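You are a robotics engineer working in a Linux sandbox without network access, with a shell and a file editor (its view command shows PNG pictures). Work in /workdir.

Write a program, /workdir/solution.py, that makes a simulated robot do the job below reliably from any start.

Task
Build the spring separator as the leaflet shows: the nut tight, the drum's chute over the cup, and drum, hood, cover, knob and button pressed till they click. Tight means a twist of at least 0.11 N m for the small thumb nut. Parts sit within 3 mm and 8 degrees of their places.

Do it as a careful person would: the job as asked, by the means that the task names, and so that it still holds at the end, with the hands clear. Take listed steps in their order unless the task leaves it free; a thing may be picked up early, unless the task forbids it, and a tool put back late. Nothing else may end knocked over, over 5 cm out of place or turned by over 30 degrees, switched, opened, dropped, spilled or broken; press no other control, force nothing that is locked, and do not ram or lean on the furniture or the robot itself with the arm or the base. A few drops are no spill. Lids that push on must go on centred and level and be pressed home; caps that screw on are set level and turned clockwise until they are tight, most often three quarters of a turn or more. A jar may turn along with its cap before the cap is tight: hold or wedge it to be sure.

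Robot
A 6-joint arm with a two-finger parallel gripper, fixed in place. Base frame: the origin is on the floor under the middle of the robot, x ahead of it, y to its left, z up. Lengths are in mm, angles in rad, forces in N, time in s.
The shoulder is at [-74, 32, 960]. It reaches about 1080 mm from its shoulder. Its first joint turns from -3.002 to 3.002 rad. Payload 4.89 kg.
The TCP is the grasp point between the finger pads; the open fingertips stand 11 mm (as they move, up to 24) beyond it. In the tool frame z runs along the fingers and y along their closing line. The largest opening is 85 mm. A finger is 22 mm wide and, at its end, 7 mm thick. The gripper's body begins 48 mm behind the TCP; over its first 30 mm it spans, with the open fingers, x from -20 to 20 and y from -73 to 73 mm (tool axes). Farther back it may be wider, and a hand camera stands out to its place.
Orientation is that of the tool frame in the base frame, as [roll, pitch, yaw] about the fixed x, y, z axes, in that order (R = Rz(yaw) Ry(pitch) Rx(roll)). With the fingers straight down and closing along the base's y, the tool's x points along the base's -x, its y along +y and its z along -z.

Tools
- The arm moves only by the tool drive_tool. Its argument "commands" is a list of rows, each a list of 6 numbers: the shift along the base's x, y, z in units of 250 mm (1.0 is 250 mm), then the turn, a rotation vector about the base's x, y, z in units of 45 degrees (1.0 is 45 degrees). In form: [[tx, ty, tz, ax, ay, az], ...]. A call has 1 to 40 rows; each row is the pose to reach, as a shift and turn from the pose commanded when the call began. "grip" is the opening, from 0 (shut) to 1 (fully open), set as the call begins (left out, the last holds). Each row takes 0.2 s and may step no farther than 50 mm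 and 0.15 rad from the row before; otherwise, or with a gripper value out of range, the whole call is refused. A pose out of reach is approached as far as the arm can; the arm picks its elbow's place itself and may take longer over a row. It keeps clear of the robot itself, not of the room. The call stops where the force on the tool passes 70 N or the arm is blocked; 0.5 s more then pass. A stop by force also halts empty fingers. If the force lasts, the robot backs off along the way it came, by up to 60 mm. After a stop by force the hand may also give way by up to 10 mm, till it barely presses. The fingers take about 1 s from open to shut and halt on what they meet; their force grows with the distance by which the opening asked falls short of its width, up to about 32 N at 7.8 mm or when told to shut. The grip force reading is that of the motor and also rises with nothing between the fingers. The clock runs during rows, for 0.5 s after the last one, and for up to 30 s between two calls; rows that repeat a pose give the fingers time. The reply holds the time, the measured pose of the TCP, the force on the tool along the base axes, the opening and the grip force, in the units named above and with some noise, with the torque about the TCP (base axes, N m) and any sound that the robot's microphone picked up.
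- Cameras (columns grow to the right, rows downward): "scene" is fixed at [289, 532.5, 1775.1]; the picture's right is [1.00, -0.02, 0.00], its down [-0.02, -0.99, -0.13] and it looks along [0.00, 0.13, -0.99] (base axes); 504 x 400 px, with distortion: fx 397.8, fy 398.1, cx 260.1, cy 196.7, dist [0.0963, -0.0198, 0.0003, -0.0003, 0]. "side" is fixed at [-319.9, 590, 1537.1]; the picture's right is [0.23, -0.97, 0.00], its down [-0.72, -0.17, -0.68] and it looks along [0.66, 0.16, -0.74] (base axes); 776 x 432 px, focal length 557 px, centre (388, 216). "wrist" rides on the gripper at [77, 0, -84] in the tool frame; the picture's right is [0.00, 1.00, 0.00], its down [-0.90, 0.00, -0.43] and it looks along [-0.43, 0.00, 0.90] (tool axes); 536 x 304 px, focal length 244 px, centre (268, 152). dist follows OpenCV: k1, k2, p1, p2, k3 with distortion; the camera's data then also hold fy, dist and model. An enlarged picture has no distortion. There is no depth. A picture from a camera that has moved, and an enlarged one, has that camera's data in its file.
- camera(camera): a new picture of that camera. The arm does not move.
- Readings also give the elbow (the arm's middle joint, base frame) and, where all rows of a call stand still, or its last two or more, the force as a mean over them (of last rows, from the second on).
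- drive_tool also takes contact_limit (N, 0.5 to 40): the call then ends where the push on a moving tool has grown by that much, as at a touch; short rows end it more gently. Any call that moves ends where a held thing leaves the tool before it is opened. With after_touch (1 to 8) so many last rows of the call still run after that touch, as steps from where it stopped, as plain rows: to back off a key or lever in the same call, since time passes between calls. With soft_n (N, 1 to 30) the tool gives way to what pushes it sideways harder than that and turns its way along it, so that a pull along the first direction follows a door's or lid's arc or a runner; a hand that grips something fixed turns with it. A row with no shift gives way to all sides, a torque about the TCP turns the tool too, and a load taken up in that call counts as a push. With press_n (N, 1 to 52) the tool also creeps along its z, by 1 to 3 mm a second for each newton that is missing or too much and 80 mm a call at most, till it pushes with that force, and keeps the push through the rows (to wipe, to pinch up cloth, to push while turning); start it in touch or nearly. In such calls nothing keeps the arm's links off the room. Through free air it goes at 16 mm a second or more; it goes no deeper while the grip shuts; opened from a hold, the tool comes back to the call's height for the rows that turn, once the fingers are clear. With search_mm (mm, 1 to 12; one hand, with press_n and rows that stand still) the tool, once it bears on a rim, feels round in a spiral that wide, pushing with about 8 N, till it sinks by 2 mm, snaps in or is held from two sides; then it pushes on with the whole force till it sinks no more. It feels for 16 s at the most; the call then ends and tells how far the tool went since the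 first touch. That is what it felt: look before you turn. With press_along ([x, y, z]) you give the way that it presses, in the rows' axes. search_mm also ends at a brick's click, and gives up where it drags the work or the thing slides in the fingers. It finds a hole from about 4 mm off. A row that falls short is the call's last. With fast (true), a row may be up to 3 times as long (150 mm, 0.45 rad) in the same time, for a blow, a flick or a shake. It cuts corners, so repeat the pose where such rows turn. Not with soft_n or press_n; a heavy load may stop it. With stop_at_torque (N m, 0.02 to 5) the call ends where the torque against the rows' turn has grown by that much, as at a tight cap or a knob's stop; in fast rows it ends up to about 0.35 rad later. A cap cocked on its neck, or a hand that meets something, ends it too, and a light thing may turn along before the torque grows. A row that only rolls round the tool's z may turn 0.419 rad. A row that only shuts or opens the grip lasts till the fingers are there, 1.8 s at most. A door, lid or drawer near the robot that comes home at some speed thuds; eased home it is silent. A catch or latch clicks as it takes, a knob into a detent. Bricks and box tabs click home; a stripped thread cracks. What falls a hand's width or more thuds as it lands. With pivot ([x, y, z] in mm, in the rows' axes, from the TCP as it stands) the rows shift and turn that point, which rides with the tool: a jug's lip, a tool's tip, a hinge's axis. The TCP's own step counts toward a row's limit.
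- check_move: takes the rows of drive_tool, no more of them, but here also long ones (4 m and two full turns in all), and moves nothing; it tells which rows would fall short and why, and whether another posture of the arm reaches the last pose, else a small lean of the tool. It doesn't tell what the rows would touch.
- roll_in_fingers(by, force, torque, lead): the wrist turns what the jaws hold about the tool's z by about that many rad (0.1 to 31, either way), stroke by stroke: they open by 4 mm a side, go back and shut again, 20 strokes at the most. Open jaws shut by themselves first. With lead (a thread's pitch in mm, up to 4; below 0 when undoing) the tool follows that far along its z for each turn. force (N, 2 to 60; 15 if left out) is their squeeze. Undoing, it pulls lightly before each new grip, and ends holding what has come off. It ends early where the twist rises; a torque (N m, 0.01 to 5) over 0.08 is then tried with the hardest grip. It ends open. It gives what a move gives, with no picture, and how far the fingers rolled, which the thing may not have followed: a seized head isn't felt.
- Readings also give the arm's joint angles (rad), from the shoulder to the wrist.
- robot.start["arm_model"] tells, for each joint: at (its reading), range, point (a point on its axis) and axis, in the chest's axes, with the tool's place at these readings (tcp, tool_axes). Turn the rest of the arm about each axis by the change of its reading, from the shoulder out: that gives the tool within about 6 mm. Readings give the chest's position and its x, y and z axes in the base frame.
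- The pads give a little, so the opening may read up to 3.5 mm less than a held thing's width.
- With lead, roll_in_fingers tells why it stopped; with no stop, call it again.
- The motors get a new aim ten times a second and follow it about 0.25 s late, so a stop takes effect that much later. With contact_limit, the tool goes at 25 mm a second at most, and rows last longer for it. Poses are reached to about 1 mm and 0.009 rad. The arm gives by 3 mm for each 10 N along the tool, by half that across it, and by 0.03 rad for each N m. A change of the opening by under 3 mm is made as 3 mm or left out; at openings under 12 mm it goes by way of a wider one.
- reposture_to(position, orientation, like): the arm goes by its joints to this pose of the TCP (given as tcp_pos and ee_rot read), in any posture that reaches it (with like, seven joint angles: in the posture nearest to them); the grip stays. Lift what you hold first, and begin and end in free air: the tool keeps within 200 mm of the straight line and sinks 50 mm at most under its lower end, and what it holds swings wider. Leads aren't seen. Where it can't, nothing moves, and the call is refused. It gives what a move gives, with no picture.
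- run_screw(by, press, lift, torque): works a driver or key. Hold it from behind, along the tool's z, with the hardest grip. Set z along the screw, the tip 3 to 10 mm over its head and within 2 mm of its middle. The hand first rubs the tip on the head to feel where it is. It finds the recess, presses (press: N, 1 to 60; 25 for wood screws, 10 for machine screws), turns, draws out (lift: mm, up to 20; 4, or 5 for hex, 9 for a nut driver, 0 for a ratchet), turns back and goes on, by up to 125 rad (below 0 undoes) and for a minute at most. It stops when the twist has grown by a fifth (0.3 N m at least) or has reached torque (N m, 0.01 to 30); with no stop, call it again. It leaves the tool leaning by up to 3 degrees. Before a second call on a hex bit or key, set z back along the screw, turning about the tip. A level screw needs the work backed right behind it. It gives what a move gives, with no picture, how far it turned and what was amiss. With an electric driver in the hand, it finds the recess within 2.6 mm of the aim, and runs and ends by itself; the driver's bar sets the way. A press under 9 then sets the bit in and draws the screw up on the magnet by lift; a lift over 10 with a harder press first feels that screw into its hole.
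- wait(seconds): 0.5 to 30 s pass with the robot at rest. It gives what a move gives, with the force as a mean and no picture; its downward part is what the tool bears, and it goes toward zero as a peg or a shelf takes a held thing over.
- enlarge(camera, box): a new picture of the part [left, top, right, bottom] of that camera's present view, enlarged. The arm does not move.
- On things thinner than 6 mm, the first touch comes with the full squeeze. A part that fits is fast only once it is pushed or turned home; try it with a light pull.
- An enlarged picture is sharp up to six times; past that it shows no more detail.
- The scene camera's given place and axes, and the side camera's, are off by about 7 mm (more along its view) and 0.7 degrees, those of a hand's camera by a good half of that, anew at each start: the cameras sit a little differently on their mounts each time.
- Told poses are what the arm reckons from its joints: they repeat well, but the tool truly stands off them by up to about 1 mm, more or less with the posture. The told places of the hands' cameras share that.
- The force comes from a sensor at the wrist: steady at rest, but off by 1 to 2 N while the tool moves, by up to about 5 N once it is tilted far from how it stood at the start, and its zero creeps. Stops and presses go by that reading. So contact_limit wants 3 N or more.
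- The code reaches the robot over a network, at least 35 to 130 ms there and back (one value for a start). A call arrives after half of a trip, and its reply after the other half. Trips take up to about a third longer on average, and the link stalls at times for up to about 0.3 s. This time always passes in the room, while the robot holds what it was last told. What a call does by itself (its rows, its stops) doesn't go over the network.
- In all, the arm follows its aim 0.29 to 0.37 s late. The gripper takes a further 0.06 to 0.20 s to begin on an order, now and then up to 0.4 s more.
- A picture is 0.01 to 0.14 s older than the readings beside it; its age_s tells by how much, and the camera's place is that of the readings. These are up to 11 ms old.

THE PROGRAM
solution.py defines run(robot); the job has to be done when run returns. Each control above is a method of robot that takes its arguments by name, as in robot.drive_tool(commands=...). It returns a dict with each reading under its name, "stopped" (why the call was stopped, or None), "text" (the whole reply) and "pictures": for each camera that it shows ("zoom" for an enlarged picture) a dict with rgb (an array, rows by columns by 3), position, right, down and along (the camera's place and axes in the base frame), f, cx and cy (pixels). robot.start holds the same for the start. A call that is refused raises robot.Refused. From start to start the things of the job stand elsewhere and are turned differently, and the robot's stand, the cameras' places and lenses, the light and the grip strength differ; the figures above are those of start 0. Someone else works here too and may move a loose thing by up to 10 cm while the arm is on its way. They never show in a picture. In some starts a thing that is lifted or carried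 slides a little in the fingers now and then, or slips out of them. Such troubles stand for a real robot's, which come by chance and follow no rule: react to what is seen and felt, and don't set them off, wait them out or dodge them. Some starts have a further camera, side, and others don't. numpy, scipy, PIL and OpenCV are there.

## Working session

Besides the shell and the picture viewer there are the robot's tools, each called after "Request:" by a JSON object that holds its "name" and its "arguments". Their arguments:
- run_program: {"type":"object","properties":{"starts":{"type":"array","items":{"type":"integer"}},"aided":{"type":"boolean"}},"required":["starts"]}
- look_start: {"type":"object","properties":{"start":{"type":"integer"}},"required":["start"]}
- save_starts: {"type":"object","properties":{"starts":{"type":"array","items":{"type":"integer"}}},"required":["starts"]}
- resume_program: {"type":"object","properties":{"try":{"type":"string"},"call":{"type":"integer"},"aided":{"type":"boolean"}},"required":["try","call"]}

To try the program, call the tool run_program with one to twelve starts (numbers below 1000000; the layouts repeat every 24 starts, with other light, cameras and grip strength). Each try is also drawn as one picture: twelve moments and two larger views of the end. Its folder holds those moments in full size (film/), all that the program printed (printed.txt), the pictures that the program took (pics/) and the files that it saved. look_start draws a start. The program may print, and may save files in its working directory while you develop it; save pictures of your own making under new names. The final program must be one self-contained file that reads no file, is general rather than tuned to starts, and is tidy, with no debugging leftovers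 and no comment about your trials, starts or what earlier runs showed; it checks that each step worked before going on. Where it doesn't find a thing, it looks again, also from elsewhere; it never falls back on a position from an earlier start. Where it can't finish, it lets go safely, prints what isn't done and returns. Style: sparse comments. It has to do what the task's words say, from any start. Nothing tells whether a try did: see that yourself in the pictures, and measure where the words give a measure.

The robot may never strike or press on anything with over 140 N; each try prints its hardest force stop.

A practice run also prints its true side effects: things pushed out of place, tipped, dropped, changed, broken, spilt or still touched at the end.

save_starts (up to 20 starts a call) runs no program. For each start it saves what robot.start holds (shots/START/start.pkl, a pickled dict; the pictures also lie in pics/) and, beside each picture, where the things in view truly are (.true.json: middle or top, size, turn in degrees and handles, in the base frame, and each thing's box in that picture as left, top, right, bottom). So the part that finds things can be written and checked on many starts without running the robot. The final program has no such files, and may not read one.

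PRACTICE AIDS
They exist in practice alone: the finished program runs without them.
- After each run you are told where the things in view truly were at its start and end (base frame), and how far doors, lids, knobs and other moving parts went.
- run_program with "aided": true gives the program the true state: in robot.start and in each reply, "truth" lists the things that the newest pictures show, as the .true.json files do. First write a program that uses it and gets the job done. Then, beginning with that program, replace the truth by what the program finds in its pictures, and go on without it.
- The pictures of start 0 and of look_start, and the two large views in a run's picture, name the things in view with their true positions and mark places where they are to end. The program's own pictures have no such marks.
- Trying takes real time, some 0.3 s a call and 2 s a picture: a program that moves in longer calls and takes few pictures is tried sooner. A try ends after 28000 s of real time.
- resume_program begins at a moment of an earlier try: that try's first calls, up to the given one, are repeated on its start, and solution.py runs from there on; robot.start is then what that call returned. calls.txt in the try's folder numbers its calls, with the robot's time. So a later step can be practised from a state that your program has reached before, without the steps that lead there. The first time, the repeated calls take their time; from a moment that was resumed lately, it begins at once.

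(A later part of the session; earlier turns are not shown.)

```bash
cd /workdir && ls && wc -l src/*.py dev/*.py && cat src/a_geom.py
```

```text
dev
pics
runs
shots
solution.py
src
start0
  181 src/a_geom.py
  212 src/b_vision.py
  191 src/c_arm.py
   76 src/d_room.py
  460 src/f_job.py
   26 dev/aided.py
   37 dev/e2.py
   25 dev/e3.py
   26 dev/e4.py
   70 dev/efit.py
   14 dev/g2.py
   29 dev/g3.py
   44 dev/g4.py
   47 dev/geo0.py
   29 dev/geo1.py
   48 dev/hook.py
   62 dev/lib.py
   44 dev/mini.py
   18 dev/mont.py
   14 dev/t_kin.py
   10 dev/v1.py
   15 dev/v2.py
 1678 total
"""Builds the spring separator: finds each part, fits its outline, places it and checks it."""
import cv2
import numpy as np
from scipy.spatial.transform import Rotation

X, Y, Z = np.eye(3)
PI = np.pi


class Trouble(Exception):
    """A step did not work; it may be tried again."""


class Lost(Trouble):
    """The part is no longer in the fingers."""


# ---------------------------------------------------------------- poses

def unit(v):
    return v / np.maximum(np.linalg.norm(v, axis=-1, keepdims=True), 1e-9)


def wrap(a, period=2 * PI):
    return (a + period / 2) % period - period / 2


def turn(v):
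    return Rotation.from_rotvec(v).as_matrix()


def turn_between(a, b):
    axis = np.cross(a, b)
    return turn(unit(axis) * np.arctan2(np.linalg.norm(axis), a @ b))


def pose(p=(0, 0, 0), R=np.eye(3)):
    T = np.eye(4)
    T[:3, :3], T[:3, 3] = R, p
    return T


def inverse(T):
    return pose(-T[:3, :3].T @ T[:3, 3], T[:3, :3].T)


def apply(T, points):
    return np.asarray(points, float) @ T[:3, :3].T + T[:3, 3]


def shifted(T, by):
    return pose(T[:3, 3] + by, T[:3, :3])


def heading(v):
    return np.arctan2(v[1], v[0])


def level(a):
    return np.array([np.cos(a), np.sin(a), 0.])


def angle(a, b):
    return np.arccos(np.clip(a @ b, -1, 1))


def tool_axes(yaw, tilt=0.):
    """The camera's side faces yaw; with tilt > 0 the fingers point that way too."""
    return turn(Z * yaw) @ np.diag([1., -1, -1]) @ turn(Y * tilt)


def reach_out(width):
    """How far the fingertips stand beyond the TCP."""
    return np.interp(width, [0, 22, 34, 44, 52, 60, 68, 76, 85],
                     [24.3, 24.6, 24.2, 23.2, 22, 20.4, 18.2, 15.4, 11.6])


# ---------------------------------------------------------------- shapes (mm, origin under the middle)

def circle(r, z, x=0., y=0., n=48):
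    a = np.arange(n) * 2 * PI / n
    return np.c_[x + r * np.cos(a), y + r * np.sin(a), np.full(n, float(z))]


def lathe(profile, x=0., y=0.):
    return np.vstack([circle(r, z, x, y) for r, z in profile])


def block(xs, ys, zs, bevel=0.):
    corners = np.array([[x, y, z] for x in xs for y in ys for z in zs], float)
    if not bevel:
        return corners
    inward = -np.sign(corners - corners.mean(0)) * bevel
    return np.vstack([corners + inward * k for k in [*(1 - np.eye(3)), np.full(3, .42)]])


def square(hx, hy, z, x=0., y=0.):
    return np.array([[x - hx, y - hy, z], [x + hx, y - hy, z], [x + hx, y + hy, z], [x - hx, y + hy, z]], float)


class Shape:
    """Convex solids, whose outlines are seen, and edge loops with the side they are seen from."""

    def __init__(self, solids, loops=(), clear=(), apart=False):
        self.solids, self.loops, self.clear, self.apart = solids, loops, clear, apart
        self.points = np.vstack([*solids, *clear])
        low, high = self.points.min(0), self.points.max(0)
        self.height = high[2]
        self.middle = Z * (low[2] + high[2]) / 2
        self.span = 2 * np.linalg.norm(self.points - self.middle, axis=1).max()


SPINDLE, CUP_RING, HOLDER = (-62., 5.), (6.1, 5.1), (78.4, 18.15)
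RUN_PIN, SPEED_PIN = (28.2, -43.), (78.4, -42.05)
WELLS = [(78.4, 1.85), (78.4, 34.45)]
DECK = 41.6


def on_deck(profile, at):
    return lathe([(r, DECK + z) for r, z in profile], *at)


PIN = [(3, 0), (3, 8.4), (2, 9.4)]
BASE = Shape(
    [block((-110, 110), (-60, 60), (1.5, DECK), 2.4),
     on_deck([(26.1, 0), (26.1, 4.7)], CUP_RING),
     block((61.55, 95.25), (-14.85, 51.15), (DECK, DECK + 13.3)),
     on_deck(PIN, RUN_PIN), on_deck(PIN, SPEED_PIN),
     on_deck([(6, 0), (6, 9.1), (5, 10.1)], SPINDLE),
     block((-64.95, -59.05), (2.05, 7.95), (DECK + 10, DECK + 23.6)),
     on_deck([(3, 23.6), (3, 34.7), (2, 35.7)], SPINDLE)],
    [(circle(23.2, DECK + 4.7, *CUP_RING), Z), (circle(2, DECK + 35.7, *SPINDLE), Z),
     *[(circle(2, DECK + 9.4, *pin), Z) for pin in (RUN_PIN, SPEED_PIN)],
     *[(circle(14.25, DECK + 13.3, *well), Z) for well in WELLS]],
    apart=True)


def round_shape(profiles, tops=(), bottoms=()):
    return Shape([lathe(p) for p in profiles],
                 [(circle(r, z), Z) for r, z in tops] + [(circle(r, z), -Z) for r, z in bottoms])


CHUTE = apply(pose((32.3, 0, 60), turn(Y * .36)), block((0, 21.7), (-10.2, 10.2), (-8, 0)))

SHAPES = {
    'disc': round_shape([[(25.55, 0), (25.55, 8.4), (23.9, 10.05)]], [(6.5, 10.05)], [(7, 0)]),
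    'rotor': Shape([lathe([(21.6, 0), (21.6, 4.5)]), lathe([(8.25, 4.5), (8.25, 14)]),
                    block((-21.2, 21.2), (-1.85, 1.85), (4.5, 10.9)),
                    block((-1.85, 1.85), (-21.2, 21.2), (4.5, 10.9))],
                   [(square(3.55, 3.55, 14), Z), (circle(8.25, 14), Z), (square(3.55, 3.55, 0), -Z)]),
    'nut': round_shape([[(10.7, 3.7), (11.3, 4.3), (11.3, 13.3), (10.7, 13.9)], [(7.2, 0), (7.2, 3.7)]],
                       [(3.25, 13.9)], [(3.25, 0), (7, 0)]),
    'battery': round_shape([[(13, 0), (13, 46.8), (12, 47.8)], [(3.3, 47.8), (3.3, 50)]], [(12, 47.8)]),
    'button': round_shape([[(8.5, 0), (8.5, 13.1), (7, 14.6)]], [(7, 14.6)], [(3.2, 0)]),
    'knob': round_shape([[(11, 0), (11, 16.15), (9.52, 17.6)]], [(9.52, 17.6)], [(3.2, 0)]),
    'cover': Shape([block((-21, 21), (-37, 37), (0, 54), .8)],
                   [(square(20.6, 36.6, 54), Z), (square(17.8, 33.8, 0), -Z)]),
    'cup': round_shape([[(22.05, .8), (22.05, 35), (21.2, 35.9)]], [(19.1, 35.9)]),
    'drum': Shape([CHUTE], [(circle(r, z), side) for r in (26.4, 29.6) for z, side in ((0, -Z), (72.2, Z))],
                  [lathe([(29.6, 0), (29.6, 72.2)])]),
    'ring': round_shape([[(29.55, 8), (29.55, 17.1), (28.55, 18.1)], [(24.6, 0), (25.6, 1), (25.6, 8)]],
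                        [(20.45, 18.1)], [(20.45, 0)]),
    'hood': round_shape([[(29.55, 8), (29.55, 19.1), (28.55, 20.1)], [(18.8, 0), (19.8, 1), (19.8, 8)]],
                        [(11.65, 20.1)], [(11.65, 0), (19, 0)]),
    'hopper': round_shape([[(15.8, 12), (25.05, 27.3), (25.05, 36.6)], [(11.1, 0), (11.1, 12)]],
                          [(21.95, 36.6), (25.05, 36.6)], [(8, 0), (11, 0)]),
}


def pad(width, side):
    a = np.linspace(0, PI / 2, 6)
    tip = reach_out(width)
    edge = [(k * (6.15 + 4.75 * np.cos(b)), tip - 4.75 * (1 - np.sin(b))) for k in (-1, 1) for b in a]
    edge += [(10.9, tip - 38), (-10.9, tip - 38)]
    return np.array([(x, side * (width / 2 + y), z) for x, z in edge for y in (0, 6.55)])


def finger_back(width, side):
    tip, half = reach_out(width), width / 2
    return np.vstack([block((-9, 9), (side * (half + 6), side * (half + 14)), (tip - 30, tip - 5)),
                      block((-18, 18), (side * half, side * (half + 32)), (tip - 60, tip - 42))])
```

```bash
cd /workdir && cat src/b_vision.py src/c_arm.py
```

```text
# ---------------------------------------------------------------- pictures and outline fitting

class View:
    """One picture with its camera's pose (columns: right, down, along)."""

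    def __init__(self, picture, T=None):
        self.rgb = np.ascontiguousarray(picture['rgb'])
        self.f = picture['f']
        self.centre = np.array([picture['cx'], picture['cy']]) - .5
        self.size = np.array(self.rgb.shape[1::-1])
        axes = np.stack([picture[k] for k in ('right', 'down', 'along')], 1)
        self.told = pose(picture['position'], Rotation.from_matrix(axes).as_matrix())
        self.T = self.told if T is None else T
        if np.any(picture.get('dist', 0)):
            K = np.array([[self.f, 0, self.centre[0]], [0, picture.get('fy', self.f), self.centre[1]], [0, 0, 1]])
            plain = K.copy()
            plain[1, 1] = self.f
            self.rgb = cv2.undistort(self.rgb, K, np.asarray(picture['dist'], float), None, plain)
        lab = cv2.cvtColor(self.rgb.astype(np.float32) / 255, cv2.COLOR_RGB2Lab)
        self.lab = cv2.GaussianBlur(lab * np.float32([1, 1.4, 1.4]), (0, 0), .8)
        self.hand = []

    @property
    def eye(self):
        return self.T[:3, 3]

    def project(self, points):
        q = (points - self.eye) @ self.T[:3, :3]
        return q[..., :2] / np.maximum(q[..., 2:], 1.) * self.f + self.centre

    def scale(self, point):
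        return self.f / max((point - self.eye) @ self.T[:3, 2], 1.)

    def holds(self, uv, border=3):
        return np.all((uv > border) & (uv < self.size - 1 - border), axis=-1)

    def pull(self, points, normals):
        """How far each point moves along its normal in the picture, per mm in the room."""
        q = (points - self.eye) @ self.T[:3, :3]
        g = np.c_[normals, -(normals * q[:, :2]).sum(1) / q[:, 2]] * (self.f / q[:, 2:])
        return g @ self.T[:3, :3].T

    def contrast(self, uv, normals, reach, step=.5):
        """The edge strength along each normal, from -reach to reach px."""
        s = np.arange(-reach - 1, reach + 1 + step / 2, step)
        along = np.c_[-normals[:, 1], normals[:, 0]]
        at = uv[:, None] + normals[:, None] * s[None, :, None]
        colour = sum(sample(self.lab, at + k * along[:, None]) for k in (-1.5, 0, 1.5)) / 3
        n = int(round(1 / step))
        return s[n:-n], np.linalg.norm(colour[:, 2 * n:] - colour[:, :-2 * n], axis=2) / 2


def sample(image, uv):
    uv = np.float32(uv)
    flat = uv if uv.ndim == 3 else uv[None]
    out = cv2.remap(image, flat[..., 0], flat[..., 1], cv2.INTER_LINEAR, borderMode=cv2.BORDER_REPLICATE)
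    return out if uv.ndim == 3 else out[0]


def hull_order(uv):
    return cv2.convexHull(np.float32(uv), returnPoints=False)[:, 0]


def depth_in(hull, uv):
    """How far inside a convex polygon the points lie, in px."""
    side = unit(np.roll(hull, -1, 0) - hull)
    return (side[:, 0] * (uv[:, 1:] - hull[:, 1]) - side[:, 1] * (uv[:, :1] - hull[:, 0])).min(1)


def trace(view, points, step):
    """Evenly spaced samples along a closed line: their places in the room and normals in the picture."""
    uv = view.project(points)
    side = np.roll(uv, -1, 0) - uv
    length = np.maximum(np.linalg.norm(side, axis=1), 1e-6)
    ends = np.r_[0, np.cumsum(length)]
    s = np.arange(step / 2, ends[-1], max(step, ends[-1] / 160))
    i = np.searchsorted(ends, s, 'right') - 1
    t = ((s - ends[i]) / length[i])[:, None]
    return points[i] * (1 - t) + np.roll(points, -1, 0)[i] * t, side[i, ::-1] * [1, -1] / length[i, None]


def outline(view, shape, T, blockers=(), step=4.):
    """The shape's edges that the view should show."""
    solids = [apply(T, s) for s in [*shape.solids, *shape.clear]]
    rims = [s[hull_order(view.project(s))] for s in solids]
    hulls = [view.project(r) for r in rims[:len(shape.solids)]]
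    points, normals = [], []
    for i, rim in enumerate(rims):
        p, n = trace(view, rim, step)
        uv, keep = view.project(p), np.ones(len(p), bool)
        for j, hull in enumerate(hulls):
            if j != i and not (shape.apart and j == 0):
                keep &= depth_in(hull, uv) < -1
        points.append(p[keep])
        normals.append(n[keep])
    for loop, side in shape.loops:
        loop = apply(T, loop)
        if side is None or unit(view.eye - loop.mean(0)) @ T[:3, :3] @ side > .15:
            p, n = trace(view, loop, step)
            points.append(p)
            normals.append(n)
    points, normals = np.vstack(points), np.vstack(normals)
    uv = view.project(points)
    keep = view.holds(uv)
    for solid in [*blockers, *view.hand]:
        seen = view.project(solid)
        keep &= depth_in(seen[hull_order(seen)], uv) < -2.5
    return points[keep], normals[keep]


def find_edges(view, points, normals, reach):
    """Per sample, the offset in px of the clearest edge nearby, and whether there is one."""
    s, g = view.contrast(view.project(points), normals, reach + 1)
    peak = (g[:, 1:-1] >= g[:, :-2]) & (g[:, 1:-1] > g[:, 2:])
    worth = peak * np.sqrt(g[:, 1:-1]) * np.exp(-(s[1:-1] / reach) ** 2)
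    j, i = worth.argmax(1) + 1, np.arange(len(points))
    a, b, c = g[i, j - 1], g[i, j], g[i, j + 1]
    fine = np.clip(.5 * (a - c) / np.minimum(a - 2 * b + c, -1e-6), -1, 1)
    return s[j] + fine * .5, (worth.max(1) > 0) & (b > .7)


def edge_terms(view, shape, T, blockers, reach):
    points, normals = outline(view, shape, T, blockers)
    if len(points) < 8:
        return np.zeros((0, 3)), np.zeros((0, 3)), np.zeros(0), np.zeros(0)
    offset, found = find_edges(view, points, normals, reach)
    weight = found / (1 + (offset / max(reach / 3, .7)) ** 2)
    return points, view.pull(points, normals), offset, weight


def support(view, shape, T, blockers=(), within=1.5):
    """The share of the shape's edges that the picture bears out."""
    points, normals = outline(view, shape, T, blockers)
    if len(points) < 12:
        return 0.
    offset, found = find_edges(view, points, normals, 2 * within + 1)
    return float(np.mean(found & (abs(offset) < within)))


def slide_search(view, shape, T, ways, span, blockers=(), step=None):
    """The shift along two ways, within span mm, that lays the outline on the strongest edges."""
    points, normals = outline(view, shape, T, blockers)
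    if len(points) < 12:
        return T, 0.
    scale = view.scale(points.mean(0))
    step = step or max(1.5 / scale, span / 25)
    grid = np.arange(-span, span + step / 2, step)
    shifts = np.stack(np.meshgrid(grid, grid), -1).reshape(-1, 2) @ np.array(ways)
    uv = view.project(points)
    small = max(1., step * scale / 1.5)
    lab = cv2.GaussianBlur(view.lab, (0, 0), .7 * small)
    at = view.project(points[None] + shifts[:, None]) if span * scale > 20 else \
        uv[None] + (view.project(points.mean(0) + shifts) - view.project(points.mean(0)))[:, None]
    g = np.linalg.norm(sample(lab, at + normals * small) - sample(lab, at - normals * small), axis=2)
    score = (g / (g + 6) * view.holds(at)).mean(1)
    best = score.argmax()
    return shifted(T, shifts[best]), float(score[best])


def refine(views, shape, T, spread, frame=np.eye(3), blockers=(), reaches=(8, 5, 3, 2, 2)):
    """Fits a pose. spread: how far it may move (mm) and turn (rad) along the frame's axes."""
    spread = np.asarray(spread, float)
    moved = np.zeros(6)
    for reach in reaches:
        pivot = apply(T, shape.middle)
        A, b = np.eye(6), -moved
        for view in views:
            points, g, offset, weight = edge_terms(view, shape, T, blockers, reach)
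            J = np.c_[g @ frame, np.cross(points - pivot, g) @ frame] * spread
            weight = weight * .15
            A, b = A + J.T @ (J * weight[:, None]), b + J.T @ (offset * weight)
        step = np.linalg.solve(A, b)
        moved += step
        step = step * spread
        T = pose(pivot + frame @ step[:3], turn(frame @ step[3:])) @ pose(-pivot) @ T
    return T


def fit_mount(views, tips, base):
    """Fits the hand camera's mount and the base's pose together. tips: a view of the open fingers."""
    mount, prior = Arm.MOUNT, np.array([4, 4, 4, .008, .008, .008, 20, 20, 20, .1])
    pads = Shape([pad(tips.width, side) for side in (-1, 1)])
    tips.hand = [apply(tips.tool, block(*span)) for side in (-1, 1) for span in
                 [((-12, 12), (side * 49.7, side * 70), (-30, 6)), ((-20, 20), (side * 40, side * 70), (-50, -16))]]
    tips.T = tips.tool @ mount
    seen = slide_search(tips, pads, tips.tool, [tips.T[:3, 0], tips.T[:3, 1]], 10, step=.4)[0]
    seen = refine([tips], pads, seen, [4, 4, 4, 0, 0, .005], tips.tool[:3, :3])
    mount = pose(-(inverse(tips.tool) @ seen)[:3, 3]) @ mount
    views[0].T = views[0].tool @ mount
    base = max((slide_search(views[0], BASE, T, [X, Y], 25) for T in spun(base, np.radians([0, -2, 2, -4, 4]))),
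               key=lambda found: found[1])[0]
    base = refine(views[:1], BASE, base, [5, 5, 10, 0, 0, .05], reaches=(12, 10, 8, 5, 3))
    for reach in (8, 6, 4, 3, 2, 2):
        off = inverse(Arm.MOUNT) @ mount
        A = np.diag(prior ** -2.)
        b = -np.r_[off[:3, 3], Rotation.from_matrix(off[:3, :3]).as_rotvec(), np.zeros(4)] / prior ** 2
        for view in [*views, tips]:
            view.T = view.tool @ mount
            on_base = view is not tips
            shape, T = (BASE, base) if on_base else (pads, tips.tool)
            points, g, offset, weight = edge_terms(view, shape, T, (), reach)
            R = view.T[:3, :3]
            J = np.c_[-g @ R, -np.cross(points - view.eye, g) @ R,
                      g * on_base, np.cross(points - base[:3, 3], g)[:, 2] * on_base]
            weight = weight * (.15 if on_base else .04)
            A, b = A + J.T @ (J * weight[:, None]), b + J.T @ (offset * weight)
        step = np.linalg.solve(A, b)
        mount = mount @ pose(step[:3], turn(step[3:6]))
        base = pose(base[:3, 3] + step[6:9], turn(Z * step[9]) @ base[:3, :3])
    return mount, base, min(support(view, BASE, base) for view in views)


# ---------------------------------------------------------------- the arm

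class Kinematics:
    """Closed-form kinematics of the arm in its elbow-up posture."""

    def __init__(self, start):
        model = start['arm_model']
        used = [0, 1, 3, 4, 5, 6]
        point = np.array(model['point'])[used]
        axis = np.array(model['axis'])[used]
        self.range = np.array(model['range'])[used]
        self.origin = point[0] + np.array(start['chest position'])

        def across(a, b):
            return np.linalg.norm(np.cross(b - a, axis[1]))
        self.upper, self.fore = across(point[1], point[2]), across(point[2], point[3])
        self.side = (point[4] - point[0]) @ axis[1]
        self.fore_side = (point[3] - point[0]) @ axis[1]
        self.link = abs((point[5] - point[4]) @ axis[4])
        self.hand = abs((np.array(model['tcp']) - point[4]) @ axis[5])

    def joints(self, T):
        """Joint angles for poses, and the reach that is left over (mm; below 0: out of reach)."""
        x, z = T[..., :3, 0], T[..., :3, 2]
        wrist = T[..., :3, 3] - self.hand * z - self.origin
        far = np.maximum(np.hypot(wrist[..., 0], wrist[..., 1]), self.side + 1)
        q1 = np.arctan2(wrist[..., 1], wrist[..., 0]) - np.arcsin(self.side / far)
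        out = np.stack([np.cos(q1), np.sin(q1), 0 * q1], -1)
        left = np.cross(Z, out)
        u = unit(np.cross(z, left))
        end = wrist - self.link * u
        r, h = (end * out).sum(-1), end[..., 2]
        d = np.hypot(r, h)
        q3 = np.arccos(np.clip((d * d - self.upper ** 2 - self.fore ** 2) / (2 * self.upper * self.fore), -1, 1))
        q2 = np.arctan2(r, h) - np.arctan2(self.fore * np.sin(q3), self.upper + self.fore * np.cos(q3))
        q4 = q2 + q3 + np.arctan2(u[..., 2], (u * out).sum(-1))
        q5 = np.arccos(np.clip((z * left).sum(-1), -1, 1))
        q6 = np.arctan2((x * np.cross(u, z)).sum(-1), -(x * u).sum(-1))
        q = np.stack([q1, q2, q3, q4, q5, q6], -1)
        within = np.all((q > self.range[:, 0] + .06) & (q < self.range[:, 1] - .06), -1) & (np.sin(q5) > .35)
        spare = self.upper + self.fore - d
        return q, np.where(within | (spare < 2), spare, -50.)

    def chain(self, q):
        """The tool's pose and the centres of elbow and wrist joints."""
        out = level(q[0])
        left = np.cross(Z, out)
        pitch = q[3] - q[1] - q[2]
        u = out * np.cos(pitch) + Z * np.sin(pitch)
        elbow = self.origin + self.fore_side * left + self.upper * (out * np.sin(q[1]) + Z * np.cos(q[1]))
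        first = elbow + self.fore * (out * np.sin(q[1] + q[2]) + Z * np.cos(q[1] + q[2]))
        second = first + (self.side - self.fore_side) * left
        third = second + self.link * u
        z = left * np.cos(q[4]) + np.cross(left, u) * np.sin(q[4])
        x = -u * np.cos(q[5]) + np.cross(u, z) * np.sin(q[5])
        return pose(third + self.hand * z, np.stack([x, np.cross(z, x), z], 1)), (elbow, first, second, third)

    def balls(self, T):
        """Balls (x, y, z, radius) that cover forearm and wrist."""
        _, (elbow, first, second, third) = self.chain(self.joints(T)[0])
        left, u = unit(second - first), unit(third - second)
        centres = [elbow + (first - elbow) * t for t in np.linspace(0, 1, 8)]
        centres += [first - 25 * left, (first + second) / 2, second, second - 25 * u, (second + third) / 2, third]
        return np.c_[centres, np.full(len(centres), 54.)]


def hand_balls(width):
    """Balls (x, y, z, radius) that cover fingers, gripper and camera, in the tool frame."""
    tip, half = reach_out(width), width / 2
    balls = []
    for s in (-1, 1):
        balls += [(x, s * (half + 3.3), tip - d, 3.5) for x in (-7.5, -2.5, 2.5, 7.5) for d in (3.5, 9, 15, 22, 29, 35)]
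        balls += [(x, s * (half + 9.5), tip - d, 5) for x in (-4, 4) for d in (10, 17, 24, 32)]
        knuckle = np.array([0, s * (half + 21), tip - 50])
        top = np.array([0, s * np.interp(width, [0, 44, 85], [54, 61, 63]), np.interp(width, [0, 85], [-65, -88])])
        balls += [(*(knuckle + (top - knuckle) * t + X * x), 12) for t in (0, .33, .67, 1) for x in (-6, 6)]
        balls += [(x, s * (half + 7), tip - 48, 9) for x in (-11, 0, 11)]
        balls += [(0, s * 22, -76, 25)]
    balls += [(0, 0, -z, 42) for z in (112, 135, 160, 185, 210)]
    balls += [(-40, 0, -z, 21) for z in (98, 112)] + [(84, 0, -100, 24), (55, 0, -113, 14)]
    return np.array(balls)


def placed_balls(T, balls):
    return np.c_[apply(T, balls[:, :3]), balls[:, 3]]


class Arm:
    """Moves the tool and keeps track of the commanded pose."""
    MOUNT = pose((77.2, 0, -84.45), turn(-Y * np.radians(25.5)) @ turn(Z * PI / 2))

    def __init__(self, robot):
        self.robot = robot
        self.kin = Kinematics(robot.start)
        self.reading = robot.start
        self.aim = self.tool
        self.sounds = ''
        self.mount = self.MOUNT
        told = View(robot.start['pictures']['wrist']).told
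        self.offsets = [(told @ inverse(self.MOUNT))[:3, 3] - self.tool[:3, 3]]
        self.lens = {name: View(picture) for name, picture in robot.start['pictures'].items()}

    @property
    def tool(self):
        return pose(self.reading['tcp_pos'], Rotation.from_euler('xyz', self.reading['ee_rot']).as_matrix())

    @property
    def width(self):
        return self.reading['gripper_width']

    @property
    def force(self):
        return np.array(self.reading.get('mean force', self.reading['contact_force']))

    def note(self, reading):
        self.reading = reading
        self.sounds += ' '.join(line for line in reading['text'].splitlines() if 'sound' in line or 'hear' in line)
        return reading['stopped']

    def follow(self, poses, **options):
        """Drives through the poses; returns why it stopped, or None."""
        while poses:
            start, rows = self.aim, []
            for T in poses[:40]:
                spin = Rotation.from_matrix(T[:3, :3] @ start[:3, :3].T).as_rotvec()
                if rows and np.linalg.norm(spin) > 2.6:
                    break
                rows.append([float(v) for v in np.r_[(T[:3, 3] - start[:3, 3]) / 250, spin / (PI / 4)]])
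            stopped = self.note(self.robot.drive_tool(commands=rows, **options))
            self.aim, poses = poses[len(rows) - 1], poses[len(rows):]
            astray = np.linalg.norm(self.tool[:3, 3] - self.aim[:3, 3]) > 12
            if stopped or astray or 'press_n' in options or 'soft_n' in options:
                self.aim = self.tool
                return stopped or ('fell short' if astray and 'press_n' not in options else None)
        return None

    def line(self, T, step=40., start=None):
        start = self.aim if start is None else start
        shift = T[:3, 3] - start[:3, 3]
        spin = Rotation.from_matrix(T[:3, :3] @ start[:3, :3].T).as_rotvec()
        n = int(max(np.ceil(np.linalg.norm(shift) / step), np.ceil(np.linalg.norm(spin) / .13), 1))
        return [pose(start[:3, 3] + shift * t, turn(spin * t) @ start[:3, :3]) for t in np.arange(1, n + 1) / n]

    def swing(self, start, T):
        """Poses along the straight way in joint space."""
        q0, q1 = self.kin.joints(start)[0], self.kin.joints(T)[0]
        fine = [self.kin.chain(q0 + (q1 - q0) * t)[0] for t in np.linspace(0, 1, 200)]
        poses, last = [], start
        for now, then in zip(fine[1:], fine[2:]):
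            spin = np.arccos(np.clip((np.trace(then[:3, :3] @ last[:3, :3].T) - 1) / 2, -1, 1))
            if np.linalg.norm(then[:3, 3] - last[:3, 3]) > 40 or spin > .135:
                poses.append(now)
                last = now
        return poses + [T]

    def go(self, T, step=40., settle=1, **options):
        return self.follow(self.line(T, step) + [T] * settle, **options)

    def grip(self, width):
        return self.follow([self.aim], grip=float(np.clip(width / 85, 0, 1)))

    def pause(self, seconds=.5):
        self.note(self.robot.wait(seconds=seconds))

    def look(self, points=None, camera='wrist', margin=1.25):
        """A picture, enlarged to frame the points."""
        lens = self.lens[camera]
        if camera == 'wrist':
            lens.T = self.tool @ self.mount
        box = None
        if points is not None:
            uv = np.clip(lens.project(np.asarray(points, float).reshape(-1, 3)), 0, lens.size)
            low, high = uv.min(0), uv.max(0)
            half = lens.size / 2 * np.clip(((high - low) * margin / lens.size).max(), 1 / 6, 1)
            middle = np.clip((low + high) / 2, half, lens.size - half)
            box = [float(v) for v in np.clip(np.r_[middle - half, middle + half], 0, np.tile(lens.size, 2))]
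        reply = self.robot.enlarge(camera=camera, box=box) if box else self.robot.camera(camera=camera)
        view = View(next(iter(reply['pictures'].values())))
        if camera != 'wrist':
            view.T = lens.T @ inverse(lens.told) @ view.told
            return view
        view.tool = view.told @ inverse(self.MOUNT)
        if len(self.offsets) < 5:
            self.offsets.append(view.tool[:3, 3] - self.tool[:3, 3])
        view.tool = shifted(view.tool, -np.mean(self.offsets, 0))
        view.T = view.tool @ self.mount
        view.width = self.width
        view.hand = [apply(view.tool, solid(self.width, side)) for solid in (pad, finger_back) for side in (-1, 1)]
        return view
```

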